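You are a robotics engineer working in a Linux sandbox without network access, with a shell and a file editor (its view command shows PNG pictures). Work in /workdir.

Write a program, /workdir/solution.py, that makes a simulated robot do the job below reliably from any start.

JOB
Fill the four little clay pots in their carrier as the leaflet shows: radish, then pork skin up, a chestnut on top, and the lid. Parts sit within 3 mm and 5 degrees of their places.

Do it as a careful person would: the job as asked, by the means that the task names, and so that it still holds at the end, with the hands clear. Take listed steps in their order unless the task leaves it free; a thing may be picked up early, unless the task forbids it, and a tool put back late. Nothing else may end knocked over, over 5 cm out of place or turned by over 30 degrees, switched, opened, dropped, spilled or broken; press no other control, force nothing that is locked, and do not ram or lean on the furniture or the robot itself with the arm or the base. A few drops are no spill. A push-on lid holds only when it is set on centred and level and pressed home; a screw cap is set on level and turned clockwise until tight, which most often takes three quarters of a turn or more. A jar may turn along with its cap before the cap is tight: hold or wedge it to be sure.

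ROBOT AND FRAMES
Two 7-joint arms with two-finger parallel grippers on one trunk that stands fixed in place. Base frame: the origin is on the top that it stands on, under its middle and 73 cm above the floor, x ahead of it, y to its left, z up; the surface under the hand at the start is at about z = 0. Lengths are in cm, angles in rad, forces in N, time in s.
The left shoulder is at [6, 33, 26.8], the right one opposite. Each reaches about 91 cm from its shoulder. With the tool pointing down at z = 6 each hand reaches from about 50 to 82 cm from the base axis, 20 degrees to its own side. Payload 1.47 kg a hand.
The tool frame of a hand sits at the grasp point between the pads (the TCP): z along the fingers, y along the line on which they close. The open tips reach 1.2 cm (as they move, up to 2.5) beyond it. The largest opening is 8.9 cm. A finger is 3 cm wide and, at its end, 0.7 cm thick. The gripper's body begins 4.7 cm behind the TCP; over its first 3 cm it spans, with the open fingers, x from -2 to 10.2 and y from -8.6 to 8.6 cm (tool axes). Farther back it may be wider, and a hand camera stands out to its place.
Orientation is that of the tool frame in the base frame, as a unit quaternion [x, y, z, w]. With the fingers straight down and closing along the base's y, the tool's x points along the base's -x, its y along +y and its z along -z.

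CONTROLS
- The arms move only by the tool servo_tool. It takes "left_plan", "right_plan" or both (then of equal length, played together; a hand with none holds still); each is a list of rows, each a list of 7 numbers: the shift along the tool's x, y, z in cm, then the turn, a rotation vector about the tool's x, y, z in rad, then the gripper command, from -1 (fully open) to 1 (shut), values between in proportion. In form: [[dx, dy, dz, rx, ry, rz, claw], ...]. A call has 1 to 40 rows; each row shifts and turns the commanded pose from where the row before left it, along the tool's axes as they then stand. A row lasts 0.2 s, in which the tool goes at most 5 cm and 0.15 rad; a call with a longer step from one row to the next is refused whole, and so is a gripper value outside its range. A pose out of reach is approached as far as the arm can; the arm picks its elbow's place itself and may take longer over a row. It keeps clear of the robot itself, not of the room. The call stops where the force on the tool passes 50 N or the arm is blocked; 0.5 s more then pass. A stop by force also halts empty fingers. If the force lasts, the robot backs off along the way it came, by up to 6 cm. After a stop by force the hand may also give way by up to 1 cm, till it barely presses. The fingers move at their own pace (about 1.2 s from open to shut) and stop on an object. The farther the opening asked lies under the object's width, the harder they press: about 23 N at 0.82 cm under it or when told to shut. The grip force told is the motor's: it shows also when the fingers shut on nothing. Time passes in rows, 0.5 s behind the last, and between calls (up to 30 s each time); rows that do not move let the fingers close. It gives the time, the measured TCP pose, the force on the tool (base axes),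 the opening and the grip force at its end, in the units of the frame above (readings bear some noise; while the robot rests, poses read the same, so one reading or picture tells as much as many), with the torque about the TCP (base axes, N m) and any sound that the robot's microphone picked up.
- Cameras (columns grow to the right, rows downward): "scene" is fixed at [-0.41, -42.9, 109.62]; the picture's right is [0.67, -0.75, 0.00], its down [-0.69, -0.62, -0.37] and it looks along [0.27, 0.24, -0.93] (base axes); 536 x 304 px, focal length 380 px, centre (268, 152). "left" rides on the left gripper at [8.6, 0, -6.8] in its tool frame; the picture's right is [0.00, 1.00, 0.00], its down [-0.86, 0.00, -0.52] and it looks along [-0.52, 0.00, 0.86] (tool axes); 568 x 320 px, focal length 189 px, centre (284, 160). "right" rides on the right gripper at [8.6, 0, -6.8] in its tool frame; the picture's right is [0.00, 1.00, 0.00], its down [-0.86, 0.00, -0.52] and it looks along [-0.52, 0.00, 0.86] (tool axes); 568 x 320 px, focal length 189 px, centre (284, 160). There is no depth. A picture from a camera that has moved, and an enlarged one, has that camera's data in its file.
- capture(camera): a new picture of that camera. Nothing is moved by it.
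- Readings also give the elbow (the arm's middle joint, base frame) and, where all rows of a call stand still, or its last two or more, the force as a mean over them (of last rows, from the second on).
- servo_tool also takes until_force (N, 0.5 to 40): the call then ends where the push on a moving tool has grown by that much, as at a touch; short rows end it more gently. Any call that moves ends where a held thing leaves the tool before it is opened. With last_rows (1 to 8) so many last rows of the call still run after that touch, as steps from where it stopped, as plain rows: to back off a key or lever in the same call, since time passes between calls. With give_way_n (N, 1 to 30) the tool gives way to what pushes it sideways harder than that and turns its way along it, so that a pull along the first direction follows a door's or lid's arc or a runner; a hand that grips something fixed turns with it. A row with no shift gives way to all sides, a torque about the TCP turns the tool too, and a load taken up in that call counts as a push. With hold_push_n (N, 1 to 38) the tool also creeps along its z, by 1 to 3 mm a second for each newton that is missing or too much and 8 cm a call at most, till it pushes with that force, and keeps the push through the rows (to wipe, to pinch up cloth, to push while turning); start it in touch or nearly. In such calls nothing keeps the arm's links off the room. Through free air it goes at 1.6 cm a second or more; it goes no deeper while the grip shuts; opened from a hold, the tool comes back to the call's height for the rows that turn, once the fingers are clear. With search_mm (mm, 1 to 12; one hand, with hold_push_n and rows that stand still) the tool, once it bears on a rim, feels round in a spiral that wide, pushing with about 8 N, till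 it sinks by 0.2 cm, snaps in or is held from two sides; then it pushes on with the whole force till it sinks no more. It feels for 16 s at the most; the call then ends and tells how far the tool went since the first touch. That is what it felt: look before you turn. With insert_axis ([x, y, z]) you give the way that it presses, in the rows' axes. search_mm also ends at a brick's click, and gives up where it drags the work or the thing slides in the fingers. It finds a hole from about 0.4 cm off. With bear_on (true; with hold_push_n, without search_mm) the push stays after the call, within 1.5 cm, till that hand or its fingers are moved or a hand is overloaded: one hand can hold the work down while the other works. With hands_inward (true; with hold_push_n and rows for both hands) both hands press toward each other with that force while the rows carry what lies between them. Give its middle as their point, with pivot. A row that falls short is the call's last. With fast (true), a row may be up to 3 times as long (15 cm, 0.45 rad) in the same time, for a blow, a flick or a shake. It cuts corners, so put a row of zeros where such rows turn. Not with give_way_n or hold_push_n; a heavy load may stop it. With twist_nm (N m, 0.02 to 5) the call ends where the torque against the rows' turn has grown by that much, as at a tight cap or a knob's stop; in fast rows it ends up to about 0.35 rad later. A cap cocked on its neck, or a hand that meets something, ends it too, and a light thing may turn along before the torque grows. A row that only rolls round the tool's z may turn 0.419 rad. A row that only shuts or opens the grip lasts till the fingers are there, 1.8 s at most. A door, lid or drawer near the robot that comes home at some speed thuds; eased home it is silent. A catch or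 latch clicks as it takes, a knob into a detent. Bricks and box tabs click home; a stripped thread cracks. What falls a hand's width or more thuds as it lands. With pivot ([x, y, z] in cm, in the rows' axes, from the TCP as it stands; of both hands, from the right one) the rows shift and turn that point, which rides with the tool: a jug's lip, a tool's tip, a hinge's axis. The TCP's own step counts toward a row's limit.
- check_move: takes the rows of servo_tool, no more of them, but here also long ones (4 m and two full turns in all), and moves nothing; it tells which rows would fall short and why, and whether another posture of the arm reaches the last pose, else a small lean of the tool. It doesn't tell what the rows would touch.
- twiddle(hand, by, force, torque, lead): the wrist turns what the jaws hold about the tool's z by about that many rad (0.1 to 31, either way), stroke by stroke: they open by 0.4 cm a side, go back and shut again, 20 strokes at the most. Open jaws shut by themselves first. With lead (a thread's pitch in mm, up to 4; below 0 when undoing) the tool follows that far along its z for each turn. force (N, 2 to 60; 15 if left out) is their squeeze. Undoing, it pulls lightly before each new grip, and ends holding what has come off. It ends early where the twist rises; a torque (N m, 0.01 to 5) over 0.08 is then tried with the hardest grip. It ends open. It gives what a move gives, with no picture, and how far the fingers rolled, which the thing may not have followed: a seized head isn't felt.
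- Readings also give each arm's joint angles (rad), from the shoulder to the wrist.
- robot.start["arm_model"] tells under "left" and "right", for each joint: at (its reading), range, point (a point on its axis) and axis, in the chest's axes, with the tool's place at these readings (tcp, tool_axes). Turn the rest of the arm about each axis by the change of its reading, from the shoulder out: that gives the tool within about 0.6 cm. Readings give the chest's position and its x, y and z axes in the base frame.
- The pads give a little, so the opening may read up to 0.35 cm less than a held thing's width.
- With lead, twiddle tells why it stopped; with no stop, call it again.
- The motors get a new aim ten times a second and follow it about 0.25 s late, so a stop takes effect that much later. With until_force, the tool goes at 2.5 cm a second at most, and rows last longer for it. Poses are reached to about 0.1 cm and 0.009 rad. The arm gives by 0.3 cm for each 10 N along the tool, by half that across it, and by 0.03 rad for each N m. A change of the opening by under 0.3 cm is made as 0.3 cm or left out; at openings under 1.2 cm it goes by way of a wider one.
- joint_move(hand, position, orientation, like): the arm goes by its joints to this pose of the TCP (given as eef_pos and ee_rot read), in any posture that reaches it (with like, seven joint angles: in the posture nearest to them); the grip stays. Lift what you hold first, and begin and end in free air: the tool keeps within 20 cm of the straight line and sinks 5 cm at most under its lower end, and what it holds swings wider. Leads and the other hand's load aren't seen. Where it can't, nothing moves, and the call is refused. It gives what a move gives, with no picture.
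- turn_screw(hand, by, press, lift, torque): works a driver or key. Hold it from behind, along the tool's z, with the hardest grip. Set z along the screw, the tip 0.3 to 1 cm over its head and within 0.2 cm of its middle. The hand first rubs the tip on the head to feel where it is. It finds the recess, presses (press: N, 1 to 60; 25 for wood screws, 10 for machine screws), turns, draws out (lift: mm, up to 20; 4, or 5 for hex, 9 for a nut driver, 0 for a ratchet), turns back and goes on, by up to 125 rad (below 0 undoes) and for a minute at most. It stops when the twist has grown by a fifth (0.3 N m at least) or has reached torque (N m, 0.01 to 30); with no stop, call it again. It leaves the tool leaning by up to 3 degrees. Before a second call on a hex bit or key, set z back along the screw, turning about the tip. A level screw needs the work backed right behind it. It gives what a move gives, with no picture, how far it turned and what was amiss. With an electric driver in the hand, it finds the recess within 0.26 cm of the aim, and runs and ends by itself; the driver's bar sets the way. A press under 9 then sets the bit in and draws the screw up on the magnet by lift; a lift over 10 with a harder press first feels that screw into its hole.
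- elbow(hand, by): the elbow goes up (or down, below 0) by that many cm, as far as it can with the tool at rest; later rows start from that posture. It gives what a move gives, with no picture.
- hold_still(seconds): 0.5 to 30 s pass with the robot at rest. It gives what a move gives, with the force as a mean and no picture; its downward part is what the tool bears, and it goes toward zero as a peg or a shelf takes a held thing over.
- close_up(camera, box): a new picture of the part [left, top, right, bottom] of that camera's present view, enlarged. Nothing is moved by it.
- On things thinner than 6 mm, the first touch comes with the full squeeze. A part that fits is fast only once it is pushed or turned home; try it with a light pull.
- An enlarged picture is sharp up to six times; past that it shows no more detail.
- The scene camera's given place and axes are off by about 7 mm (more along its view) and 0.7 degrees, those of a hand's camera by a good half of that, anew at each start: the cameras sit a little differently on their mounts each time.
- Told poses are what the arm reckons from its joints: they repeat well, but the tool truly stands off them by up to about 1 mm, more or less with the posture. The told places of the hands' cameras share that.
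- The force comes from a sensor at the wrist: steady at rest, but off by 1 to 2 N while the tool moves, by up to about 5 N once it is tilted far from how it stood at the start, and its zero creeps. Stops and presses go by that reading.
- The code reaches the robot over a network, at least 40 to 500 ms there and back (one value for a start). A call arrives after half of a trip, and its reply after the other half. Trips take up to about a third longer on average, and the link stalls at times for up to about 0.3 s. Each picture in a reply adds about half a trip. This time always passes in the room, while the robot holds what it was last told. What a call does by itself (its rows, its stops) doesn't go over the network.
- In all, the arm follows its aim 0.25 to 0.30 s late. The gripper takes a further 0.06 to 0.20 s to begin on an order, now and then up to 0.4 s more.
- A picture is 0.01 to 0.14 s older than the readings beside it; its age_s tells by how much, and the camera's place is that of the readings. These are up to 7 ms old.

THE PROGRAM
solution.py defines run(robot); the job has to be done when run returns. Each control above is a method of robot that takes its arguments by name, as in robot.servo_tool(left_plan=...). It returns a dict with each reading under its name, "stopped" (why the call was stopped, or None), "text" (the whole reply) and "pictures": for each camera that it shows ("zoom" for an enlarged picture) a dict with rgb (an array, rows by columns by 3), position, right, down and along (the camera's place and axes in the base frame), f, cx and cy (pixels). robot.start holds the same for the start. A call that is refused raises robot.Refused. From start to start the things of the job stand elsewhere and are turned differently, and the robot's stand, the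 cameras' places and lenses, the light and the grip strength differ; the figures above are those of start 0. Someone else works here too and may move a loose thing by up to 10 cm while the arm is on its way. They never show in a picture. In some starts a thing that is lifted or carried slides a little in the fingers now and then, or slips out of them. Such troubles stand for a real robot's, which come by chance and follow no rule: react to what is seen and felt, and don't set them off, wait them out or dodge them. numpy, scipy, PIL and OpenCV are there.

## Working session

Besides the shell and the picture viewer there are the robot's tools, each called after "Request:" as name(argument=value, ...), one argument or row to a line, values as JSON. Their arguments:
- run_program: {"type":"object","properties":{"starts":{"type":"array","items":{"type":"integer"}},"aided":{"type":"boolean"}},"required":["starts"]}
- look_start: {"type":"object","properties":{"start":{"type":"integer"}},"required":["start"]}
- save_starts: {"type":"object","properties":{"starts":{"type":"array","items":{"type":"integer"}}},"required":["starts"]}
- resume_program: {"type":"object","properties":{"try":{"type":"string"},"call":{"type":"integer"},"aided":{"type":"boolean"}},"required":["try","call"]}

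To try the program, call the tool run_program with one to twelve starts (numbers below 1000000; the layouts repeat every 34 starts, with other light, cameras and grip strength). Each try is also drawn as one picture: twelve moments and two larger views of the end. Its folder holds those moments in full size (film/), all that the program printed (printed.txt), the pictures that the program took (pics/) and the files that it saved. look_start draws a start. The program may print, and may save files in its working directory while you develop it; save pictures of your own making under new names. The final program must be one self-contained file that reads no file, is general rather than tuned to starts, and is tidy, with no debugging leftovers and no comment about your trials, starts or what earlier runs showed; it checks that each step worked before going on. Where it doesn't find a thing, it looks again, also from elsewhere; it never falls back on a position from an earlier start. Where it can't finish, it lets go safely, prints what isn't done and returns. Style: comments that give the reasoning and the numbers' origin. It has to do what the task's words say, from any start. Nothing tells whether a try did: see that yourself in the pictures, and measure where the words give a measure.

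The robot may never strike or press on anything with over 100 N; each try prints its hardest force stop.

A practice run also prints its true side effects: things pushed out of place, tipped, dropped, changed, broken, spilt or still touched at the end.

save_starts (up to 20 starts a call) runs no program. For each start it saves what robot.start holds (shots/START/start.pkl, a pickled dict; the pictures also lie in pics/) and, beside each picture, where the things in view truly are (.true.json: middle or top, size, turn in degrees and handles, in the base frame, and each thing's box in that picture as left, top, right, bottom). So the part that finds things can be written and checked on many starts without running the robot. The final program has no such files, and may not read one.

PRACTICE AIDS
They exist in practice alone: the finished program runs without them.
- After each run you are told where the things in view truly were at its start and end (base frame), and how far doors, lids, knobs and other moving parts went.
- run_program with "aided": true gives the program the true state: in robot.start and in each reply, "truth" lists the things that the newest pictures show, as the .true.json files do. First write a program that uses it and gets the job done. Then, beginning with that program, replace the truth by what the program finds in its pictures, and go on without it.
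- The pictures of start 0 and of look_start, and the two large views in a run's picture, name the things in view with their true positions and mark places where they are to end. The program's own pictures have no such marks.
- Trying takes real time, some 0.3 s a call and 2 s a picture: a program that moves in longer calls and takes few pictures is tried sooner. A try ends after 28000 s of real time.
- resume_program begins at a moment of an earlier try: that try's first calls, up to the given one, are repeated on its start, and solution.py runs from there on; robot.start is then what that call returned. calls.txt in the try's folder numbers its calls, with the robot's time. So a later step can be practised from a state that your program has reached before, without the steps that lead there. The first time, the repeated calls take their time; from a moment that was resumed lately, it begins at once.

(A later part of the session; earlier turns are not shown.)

```bash
cd /workdir/dev; cat src/b_vision.py
```

```text
# ---------------------------------------------------------------- pictures

def ramp(values, zero, one):
    return np.clip((values - zero) / (one - zero), 0, 1)


def sample(image, pixels):
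    """Interpolated values of an image at an array of (column, row) pairs."""
    flat = pixels.reshape(-1, 2).astype(np.float32)
    padded = np.resize(flat, (len(flat) // 1024 + 1, 1024, 2))   # remap takes small sides only
    values = cv2.remap(image, padded, None, cv2.INTER_LINEAR, borderMode=cv2.BORDER_REPLICATE)
    tail = image.shape[2:]
    return values.reshape((-1,) + tail)[:len(flat)].reshape(pixels.shape[:-1] + tail)


def tones(rgb):
    """Redness, blueness and lightness as log ratios: a colour cast only shifts them."""
    r, g, b = np.moveaxis(np.log(rgb.astype(np.float32) + 6), -1, 0)
    return np.stack([r + b - 2 * g, b - r, g], -1)


class View:
    """A picture with its camera.  `mount` corrects the camera's told place and axes."""

    def __init__(self, picture, mount, wood, hand=()):
        rgb = np.asarray(picture["rgb"])
        self.size = np.array(rgb.shape[1::-1])
        self.focal = picture["f"]
        self.centre = np.array([picture["cx"], picture["cy"]]) - 0.5
        axes = np.stack([picture["right"], picture["down"], picture["along"]], 1)
        self.told = pose(picture["position"], Rotation.from_matrix(axes).as_matrix())
        self.set_mount(mount)
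        self.roots = np.sqrt(rgb.astype(np.float32))     # evens out the grain of light and dark
        self.tones = cv2.GaussianBlur(tones(rgb), (0, 0), 0.8) - np.float32(wood)
        self.colours = self.classify()
        self.free = np.ones(rgb.shape[:2], np.float32)   # 0 where the hand hides the scene
        for body in hand:
            self.paint(self.free, body, 0.1)

    def classify(self):
        """Likelihood maps.  Against the wood of the top, (red, blue, light) are about:
        clay (0.4, 0, -0.6), skin (0.55, -0.1, -0.7), radish (0, 0.33, 0.45),
        chestnut (-0.1, -0.35, 0), bamboo (-0.11, 0, 0.1), tray (0.05, 0.9, -0.3)."""
        red, blue, light = np.moveaxis(self.tones, -1, 0)
        pale = ramp(blue, 0.1, 0.22) * ramp(blue, 0.7, 0.55) * ramp(red, 0.28, 0.16)
        return {"clay": ramp(red, 0.14, 0.28),
                "skin": ramp(red, 0.08, 0.25) * ramp(blue, 0.7, 0.5),
                "white": pale * ramp(light, -0.6, -0.1),
                "gold": ramp(red, 0.22, 0.08) * ramp(blue, 0.2, -0.15),
                "bamboo": ramp(red, 0.0, -0.12) * ramp(blue, 0.25, 0.1),
                "tray": ramp(blue, 0.5, 0.7)}

    def set_mount(self, mount):
        self.camera = self.told @ pose(mount[:3], turn(mount[3:]))

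    def local(self, points):
        return (points - self.camera[:3, 3]) @ self.camera[:3, :3]

    def project(self, points):
        q = self.local(points)
        return self.centre + self.focal * q[..., :2] / np.maximum(q[..., 2:], 0.05)

    def scale(self, points):
        """Pixels to the cm at these points."""
        return self.focal / np.maximum(self.local(points)[..., 2], 0.05)

    def sees(self, pixels, free=None):
        inside = ((pixels > 2) & (pixels < self.size - 3)).all(-1)
        return inside & (sample(self.free if free is None else free, pixels) > 0.9)

    def paint(self, mask, body, margin=0.0):
        """Clears the mask where a convex body shows."""
        body = body[self.local(body)[:, 2] > 0.5]
        if len(body) >= 3:
            hull = cv2.convexHull(np.clip(self.project(body), -2e4, 2e4).astype(np.int32))
            cv2.fillConvexPoly(mask, hull, 0)
            edge = min(margin * self.scale(body.mean(0)), 20)
            cv2.polylines(mask, [hull], True, 0, int(2 * edge) + 2)

    def free_of(self, others, thing):
        """The mask of where a thing is hidden neither by the hand nor by nearer things."""
        mask, eye = self.free.copy(), self.camera[:3, 3]
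        for other in others:
            holds_it = other.kind is POT and norm((other.middle - thing.middle)[:2]) < 2.5
            if other is thing or other.kind is CARRIER:
                continue
            if holds_it and thing.kind is not LID:
                bore = np.ones_like(mask)
                self.paint(bore, apply(other.T, np.vstack([ring(3.5, 6.2), ring(3.5, 7.5)])))
                mask *= 1 - bore
            elif thing.kind is POT and norm((other.middle - thing.middle)[:2]) < 2.5 \
                    and other.kind is not LID:
                continue
            elif thing.kind is CARRIER or norm(other.middle - eye) < norm(thing.middle - eye):
                for solid in other.kind.solids:
                    self.paint(mask, apply(other.T, solid), 0.1)
        return mask


# ---------------------------------------------------------------- rough matching

COMPASS = ring(1, 0, 12)[:, :2]
# Shadows change the lightness far more than the hue, so lightness counts for little.
TONE_WEIGHTS = np.float32([1.0, 0.8, 0.3])


def match(kind, R, places, view, free=None):
    """For each place: how well the shape, turned by R (one for all, or one each), fits a patch
    of its own colour with a rim of another (0 to 1), and which share of its outline is in sight."""
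    body = kind.solids[0]
    body = body[::4] if len(body) > 60 else body
    pixels = view.project(places[:, None] + body @ np.swapaxes(R, -1, -2))
    corners = np.take_along_axis(pixels, (pixels @ COMPASS.T).argmax(1)[..., None], 1)
    rim = np.concatenate([corners, (corners + np.roll(corners, 1, 1)) / 2], 1)
    middle = rim.mean(1, keepdims=True)
    out = rim - middle
    gap = np.maximum(1.6, 0.3 * view.scale(places))[:, None, None]
    step = gap * out / (norm(out)[..., None] + 1e-6)
    inner, outer = rim - step, rim + step
    seen = view.sees(inner, free) & view.sees(outer, free)
    colour = view.colours[kind.colour]
    change = norm((sample(view.tones, inner) - sample(view.tones, outer)) * TONE_WEIGHTS)
    own = (sample(colour, inner) + sample(colour, middle + 0.45 * out)) / 2
    value = own * (1 - np.exp(-(change / 0.22) ** 2))
    return (value * seen).sum(1) / np.maximum(seen.sum(1), 1), seen.mean(1)


def match_views(kind, R, places, views, masks=None):
    """`match` over several views, each weighted by how much of the thing it shows."""
    total, weight = np.zeros(len(places)), np.zeros(len(places))
    for view, free in zip(views, masks or [None] * len(views)):
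        value, seen = match(kind, R, places, view, free)
        share = seen * (seen > 0.3)
        total, weight = total + value * share, weight + share
    return total / np.maximum(weight, 0.6), weight


def best_placing(views, probes, candidates):
    """The (x, y, yaw) at which probe points show what they should.
    A probe is (points, function from a view to an image, weight)."""
    c, s = np.cos(candidates[:, 2:]), np.sin(candidates[:, 2:])
    total = np.zeros(len(candidates))
    for points, image_of, weight in probes:
        x, y, z = points.T
        world = np.stack([candidates[:, :1] + c * x - s * y, candidates[:, 1:2] + s * x + c * y,
                          z + 0 * c], -1).astype(np.float32)
        values, count = 0, 0
        for view in views:
            pixels = view.project(world)
            seen = view.sees(pixels)
            values = values + (sample(image_of(view), pixels) * seen).sum(1)
            count = count + seen.sum(1)
        # What is out of sight counts against a candidate.
        enough = np.maximum(count, 0.7 * len(points))
        total += weight * (values + (weight < 0) * (enough - count)) / enough
    return candidates[total.argmax()], total.max()


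# ---------------------------------------------------------------- fine fitting

def outline(kind, T, view, free, spacing=0.35):
    """Points of the shape (own frame) on its visible edges, and their outward pixel normals."""
    bodies = list(kind.solids) + list(kind.marks)
    shown = [view.project(apply(T, body)).astype(np.float32) for body in bodies]
    hulls = [cv2.convexHull(pixels, returnPoints=False)[:, 0] for pixels in shown]
    scale = view.scale(apply(T, kind.middle))
    found = []
    for i, (body, pixels, a) in enumerate(zip(bodies, shown, hulls)):
        b = np.roll(a, -1)
        sides = pixels[b] - pixels[a]
        ends = np.r_[0, np.cumsum(norm(sides))]
        count = int(np.clip(ends[-1] / scale / spacing, 54, 96))
        at = (np.arange(count) + 0.5) * ends[-1] / count
        k = np.clip(np.searchsorted(ends, at) - 1, 0, len(a) - 1)
        share = ((at - ends[k]) / np.maximum(norm(sides[k]), 1e-6))[:, None]
        spots = pixels[a[k]] + share * sides[k]
        normals = sides[k][:, ::-1] * (1, -1) / np.maximum(norm(sides[k]), 1e-6)[:, None]
        normals *= np.sign(np.sum(normals * (spots - spots.mean(0))))
        keep = view.sees(spots, free)
        for j in range(len(kind.solids)):
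            if i != j and i < len(kind.solids) and not (kind is LID and i == 1):
                other = shown[j][hulls[j]]
                keep &= [cv2.pointPolygonTest(other, (float(u), float(v)), True) < -0.05 * scale
                         for u, v in spots]
        points = body[a[k]] + share * (body[b[k]] - body[a[k]])
        found.append((points[keep], normals[keep], np.full(keep.sum(), i)))
    return [np.concatenate(column) for column in zip(*found)]


def find_edges(view, colour, pixels, normals, reach):
    """Along each normal, the offset in pixels of the likeliest edge, and whether there is one."""
    steps = np.arange(-np.ceil(reach) - 4, np.ceil(reach) + 4.1, 1.0 if reach > 8 else 0.5)
    pitch = steps[1] - steps[0]
    lines = pixels[:, None] + steps[:, None] * normals[:, None]
    across = normals[:, None, ::-1] * (1, -1)
    profile = np.mean([sample(view.roots, lines + k * across) for k in (-2, -1, 0, 1, 2)], 0)
    slope = norm(gaussian_filter1d(profile, 1 / pitch, axis=1, order=1, mode="nearest")) / pitch
    # An edge with the thing's colour inside and another outside beats a shadow's edge.
    own = view.colours[colour]
    shift = 3 * normals[:, None]
    value = np.sqrt(slope) * (0.6 + sample(own, lines - shift) * (1 - sample(own, lines + shift)))
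    peak = (slope >= np.roll(slope, 1, 1)) & (slope >= np.roll(slope, -1, 1)) & (slope > 0.08)
    value *= peak * (abs(steps) <= reach) * (1 - 0.3 * (steps / reach) ** 2)
    k = np.clip(value.argmax(1), 1, len(steps) - 2)
    rows = np.arange(len(k))
    a, b, c = slope[rows, k - 1], slope[rows, k], slope[rows, k + 1]
    between = np.clip(0.5 * (a - c) / np.minimum(a - 2 * b + c, -1e-9), -0.5, 0.5)
    return steps[k] + pitch * between, value[rows, k] > 0


def fit(thing, views, masks, freedom, reaches=(0.5, 0.3, 0.2, 0.12, 0.1), axes=np.eye(3)):
    """Moves a shape till its outline lies on the pictures' edges.

    `freedom` holds the expected errors of the first guess: three shifts and three turns
    along `axes`.  The score is the share of the outline that ends within 0.6 mm of an edge.
    """
    kind, centre = thing.kind, thing.middle

    def moved(x):
        R = turn(axes @ x[3:])
        return pose(centre - R @ centre + axes @ x[:3], R) @ thing.T

    x, freedom = np.zeros(6), np.asarray(freedom, float)
    for reach in reaches:
        T = moved(x)
        nudged = [moved(x + 1e-3 * e) for e in np.eye(6)]
        slopes, gaps, tolerances, total = [], [], [], 0
        for view, free in zip(views, masks):
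            points, normals, _ = outline(kind, T, view, free)
            if len(points) == 0:
                continue
            scale, pixels = view.scale(apply(T, kind.middle)), view.project(apply(T, points))
            offsets, ok = find_edges(view, kind.colour, pixels, normals, max(reach * scale, 2))
            slope = [np.sum((view.project(apply(N, points)) - pixels) * normals, 1) for N in nudged]
            slopes.append(np.stack(slope, 1)[ok] / scale / 1e-3)
            gaps.append(offsets[ok] / scale)
            tolerances.append(np.full(ok.sum(), max(0.06, 0.8 / scale)))
            total += len(points)
        if total < 12:
            return Thing(kind, T, 0.0)
        J, gap, step = np.vstack(slopes), np.concatenate(gaps), np.zeros(6)
        for width in (reach, reach / 2, reach / 4, reach / 4):
            # Neighbouring edge points err together, so each counts as good to 0.1 only.
            weight = 1 / (1 + ((gap - J @ step) / width) ** 2) / 0.1 ** 2
            step = np.linalg.solve((J.T * weight) @ J + np.diag(freedom ** -2),
                                   (J.T * weight) @ gap - x / freedom ** 2)
        x = x + step
        miss = (gap - J @ step) / np.concatenate(tolerances)
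    extent = max(total, 30)
    return Thing(kind, moved(x), np.exp(-miss ** 2).sum() / extent, extent)


IN_PLACE = (0.1, 0.1, 0.05, 0.004, 0.004, 0.01)
ON_A_SURFACE = (1, 1, 0.15, 0.004, 0.004, 0.3)
ANY_WAY = (1, 1, 1, 0.1, 0.1, 0.3)


def spun(thing, angle):
    """The same thing turned about its own upright axis."""
    return Thing(thing.kind, thing.T @ pose(R=about_z(angle)))


def refit(guess, views, masks, freedom, shift=0.5, swing=0.2):
    """The best fit from first guesses round a pose: gloss can fool the search by colour."""
    shifts = np.vstack([np.zeros(3), ring(shift, 0, 6)])
    fits = [fit(spun(Thing(guess.kind, pose(s) @ guess.T), a), views, masks, freedom, (0.3, 0.2, 0.12))
            for s in shifts for a in ((0, swing, -swing) if guess.kind.period else (0,))]
    return fit(max(fits, key=lambda t: t.score), views, masks, freedom, (0.12, 0.1))


def with_ears(pot, views):
    """The pot turned so that there is clay where its ears are, and none just beside them."""
    def clay(T, sideways):
        points = apply(T, grid((-4.45, 4.45), sideways, (4.95,)))
        return sum(np.mean(sample(view.colours["clay"], view.project(points))
                           * view.sees(view.project(points))) for view in views)

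    return max((spun(pot, angle) for angle in np.arange(0, PI, 0.03)),
               key=lambda t: clay(t.T, (-0.6, 0, 0.6)) - clay(t.T, (-1.3, 1.3)))


def tipped(thing, vector):
    """The same thing turned about its middle, by a turn given in its own axes."""
    R, middle = turn(vector), thing.kind.middle
    return Thing(thing.kind, thing.T @ pose(middle - R @ middle, R), thing.score, thing.extent)


def skin_side(pork, views):
    """Above 0 if the model has the skin on the true side.  Pork has nearly the same outline
    either way up, but on its sides a pale band of fat lies 0.6 to 1.1 under the skin."""
    total = 0
    for view, side in itertools.product(views, range(4)):
        T = spun(pork, side * PI / 2).T
        sight = view.camera[:3, 3] - pork.middle
        facing = max(T[:3, 0] @ sight / norm(sight) - 0.25, 0)
        bands = apply(T, grid((1.68,), (-0.8, -0.4, 0, 0.4, 0.8), (1.65, 1.85, 2.05, 1.0, 0.8, 0.6)))
        pixels = view.project(bands)
        pale = (sample(view.tones, pixels) @ (-1, 0, 1)).reshape(5, 2, 3).mean((0, 2))
        total += facing * view.sees(pixels).all() * (pale[0] - pale[1])
    return total


def looks_red(thing, view):
    """Whether a thing's top is red, where it does not glint.  The pot's floor, radish, pork and
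    chestnut are red (0.28 or more) and not red (0.17 or less) by turns."""
    top = lathe(*[(radius, thing.kind.height) for radius in (0.4, 0.7, 1.0)])
    return np.percentile(sample(view.tones, view.project(apply(thing.T, top)))[:, 0], 70) > 0.225


def locate(guess, views, masks, spread=2.0):
    """The pose of a thing that lies within `spread` of a guess, at any yaw."""
    kind = guess.kind
    steps = np.linspace(-spread, spread, 17)
    places = guess.T[:3, 3] + grid(steps, steps, (0,))
    turns = np.arange(0, kind.period, PI / 12) if kind.period else [0]
    tried = [spun(guess, a).T[:3, :3] for a in (turns if kind is PORK else [0])]
    values = np.array([match_views(kind, R, places, views, masks)[0] for R in tried])
    i, j = np.unravel_index(values.argmax(), values.shape)
    if values[i, j] < 0.15:
        return Thing(kind, guess.T, 0.0)
    thing = fit(Thing(kind, pose(places[j], tried[i])), views, masks, ON_A_SURFACE)
    if kind is POT:
        thing = fit(with_ears(thing, views), views, masks, ON_A_SURFACE, (0.35, 0.25))
    if kind is CHESTNUT:
        thing = max((fit(spun(thing, a), views, masks, ON_A_SURFACE, (0.3, 0.15))
                     for a in turns), key=lambda t: t.score * t.extent)
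    return fit(thing, views, masks, ON_A_SURFACE, (0.2, 0.12, 0.1))


def candidates(kind, centre, spread, views, masks, terrain):
    """Rough poses of a thing that rests on the terrain, in any attitude, within `spread` of
    a point.  Random poses are tried; the best ones are kept and shaken, less each round."""
    random, count = np.random.default_rng(0), 6000
    shell = kind.points[::3] - kind.middle
    poses = np.tile(np.eye(4), (count, 1, 1))       # these have their origin at the thing's middle
    poses[:, :3, :3] = Rotation.from_quat(random.normal(size=(count, 4))).as_matrix()
    poses[:, :2, 3] = centre[:2] + random.uniform(-spread, spread, (count, 2))
    poses[:, 2, 3] = terrain.overlap(poses, 0.8 * shell, 0) + random.uniform(0, 1.5, count)
    for shake in (0.9, 0.6, 0.4, 0.3, 0.2, 0.15, 0):
        R = poses[:, :3, :3]
        values, weight = match_views(kind, R, poses[:, :3, 3] - R @ kind.middle, views, masks)
        sunk = np.maximum(terrain.overlap(poses, 0.5 * shell, 0), 0)
        afloat = np.maximum(-terrain.overlap(poses, shell, 0.6, RIM) - 0.4, 0)
        values = values * np.minimum(weight / 2, 1) - 0.3 * (sunk + afloat)
        # Keeping the best of each small cell keeps rival places and attitudes alive.
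        order = np.argsort(-values)
        cells = np.round(np.c_[poses[order, :3, 3] / 1.5, R[order, :, 2] * 2.5])
        best = poses[order[np.sort(np.unique(cells, axis=0, return_index=True)[1])[:120]]]
        poses = np.repeat(best, 20, 0)
        noise = shake * random.normal(size=(len(poses), 6)) * (np.arange(len(poses)) % 20 > 0)[:, None]
        poses[:, :3, 3] += noise[:, :3]
        poses[:, :3, :3] = turn(0.6 * noise[:, 3:]) @ poses[:, :3, :3]
    found = []
    for T in best:
        if sum(norm(t.middle - T[:3, 3]) < kind.radius for t in found) < 7:
            found.append(Thing(kind, T @ pose(-kind.middle)))
    return found[:18]


def locate_toppled(guesses, views, others):
    """The best fit from rough poses, each also taken the other way up."""
    kind, loosely = guesses[0].kind, (1, 1, 1, 0.4, 0.4, 0.4)

    def refined(things, reaches, keep):
        fits = [fit(t, views, [view.free_of(others, t) for view in views], loosely, reaches)
                for t in things]
        # A pose that is mostly hidden is easily matched by chance.
        return sorted(fits, key=lambda t: t.score * min(t.extent, 40 * len(views)), reverse=True)[:keep]

    best = refined(guesses + [tipped(t, (PI, 0, 0)) for t in guesses], (0.5, 0.3, 0.2), 4)
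    if kind is POT:
        best = [spun(t, a) for t in best[:2] for a in np.arange(0, PI, PI / 10)]
    elif kind is PORK:
        best += [tipped(t, v) for t in best for v in np.vstack([np.eye(3)[:2], -np.eye(3)[:2]]) * PI / 2]
    elif kind is CHESTNUT:      # nearly a ball: only a close fit tells how it lies
        best += [tipped(best[0], v) for v in Rotation.create_group("I").as_rotvec()]
    thing = refined(refined(best, (0.35, 0.25, 0.15), 4), (0.15, 0.12, 0.1), 1)[0]
    if kind is PORK and skin_side(thing, views) < 0 or kind is RADISH and thing.T[2, 2] < 0:
        thing = refined([tipped(thing, (PI, 0, 0))], (0.15, 0.12, 0.1), 1)[0]
    return thing


def fit_mount(views, carrier):
    """The camera's error on its mount, from pictures of the empty carrier taken all round.
    Gives the mount, the carrier's pose and the share of hole edges that agree with both."""
    def unpack(x):
        for view in views:
            view.set_mount(x[:6])
        return pose((x[6], x[7], 0), about_z(x[8]))

    x = np.r_[np.zeros(6), carrier.T[:2, 3], yaw_of(carrier.T)]
    # The mount is said to be off by about 4 mm and 0.4 degrees.
    prior = np.array([0.5, 0.5, 0.5, 0.008, 0.008, 0.008])
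    starts = []
    for view in views:      # each picture finds the holes by itself, wherever the mount puts them
        view.set_mount(x[:6])
        near = grid(*[np.arange(-2, 2.1, 0.2) + at for at in x[6:8]], x[8] + np.arange(-3, 4) / 50)
        (cx, cy, yaw), _ = best_placing([view], carrier_probes([False] * 4), near)
        rough = Thing(CARRIER, pose((cx, cy, 0), about_z(yaw)))
        starts.append(fit(rough, [view], [view.free], (1, 1, 1, 0.01, 0.01, 0.1)).T)
    for reach in (0.15, 0.1, 0.1):
        marks = []
        for view, T in zip(views, starts):
            points, normals, part = outline(CARRIER, T, view, view.free)
            pixels = view.project(apply(T, points))
            scale = view.scale(T[:3, 3])
            offsets, ok = find_edges(view, "bamboo", pixels, normals, max(reach * scale, 2))
            ok &= part > 0
            marks.append((points[ok], normals[ok], (pixels + offsets[:, None] * normals)[ok], scale))

        def misses(x):
            T = unpack(x)
            return np.concatenate(
                [np.sum((view.project(apply(T, points)) - found) * normals, 1) / scale
                 for view, (points, normals, found, scale) in zip(views, marks)]
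                + [0.03 * x[:6] / prior])

        x = least_squares(misses, x, loss="soft_l1", f_scale=0.03).x
        starts = [unpack(x)] * len(views)
    return x[:6], starts[0], np.mean(abs(misses(x)) < 0.06)


def carrier_probes(filled):
    """Bamboo inside its edge and none outside; a dark rim in each empty recess, else a pot."""
    def colour(name):
        return lambda view: view.colours[name]

    def light(view):
        return np.clip(view.tones[..., 2], -0.7, 0.6) + 0.7

    def border(half):
        side = grid((half,), np.linspace(-8, 8, 5), (2,))
        return np.vstack([side @ about_z(k * PI / 2).T for k in range(4)])

    def rings(radius, z, wanted):
        return [ring(radius, z, 8) + place for place, f in zip(RECESSES, filled) if f == wanted]

    probes = [(border(9.9), colour("bamboo"), 1), (border(11.4), colour("bamboo"), -1)]
    if any(filled):
        probes.append((np.vstack(rings(3.6, 7.2, True)), colour("clay"), 0.5 * sum(filled)))
    if not all(filled):
        weight = 0.5 * (4 - sum(filled))
        probes += [(np.vstack(rings(4.1, 2, False)), light, weight),
                   (np.vstack(rings(3.3, 2, False)), light, -weight)]
    return probes


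# The leaflet stands behind the trays: 41.5 wide, leaning back by 30 degrees, 26.4 high.
LEAFLET_HALF, LEAFLET_TOP, LEAFLET_RUN = 20.75, 26.4, 0.565


def on_leaflet(ys, zs):
    """Points of its face, from the middle of its foot."""
    points = grid((0,), ys, zs)
    points[:, 0] = LEAFLET_RUN * points[:, 2]
    return points


def leaflet_probes():
    """White paper along its foot, and none before it, beside it or in its three darkest drawings."""
    def paper(view):
        return view.colours["white"]

    across = np.linspace(-19, 19, 20)
    beside = [side * (LEAFLET_HALF + gap) for side in (1, -1) for gap in (1.5, 3, 4.5)]
    drawings = [on_leaflet((-17, -15, -13), (4, 6, 8)), on_leaflet((-6.5, -5, -3.5), (5.5, 7.5)),
                on_leaflet((13.5, 15, 16.5), (16, 18))]
    return [(on_leaflet(across, (0.6, 1.0)), paper, 1), (on_leaflet(across, range(2, 24, 3)), paper, 2),
            (grid((-0.9, -1.6), across, (0,)), paper, -1), (on_leaflet(beside, (1, 2.5)), paper, -1),
            (np.vstack(drawings), paper, -1)]


def wood_tones(view):
    """The colour of the bare top, which fills most of the space before the robot."""
    pixels = view.project(grid(np.arange(14, 46), np.arange(-50, 50), (0,)))
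    values = sample(view.tones, pixels[view.sees(pixels)])
    wood = np.median(values, 0)
    for _ in range(3):
        wood = np.median(values[norm((values - wood) * TONE_WEIGHTS) < 0.25], 0)
    return wood
```

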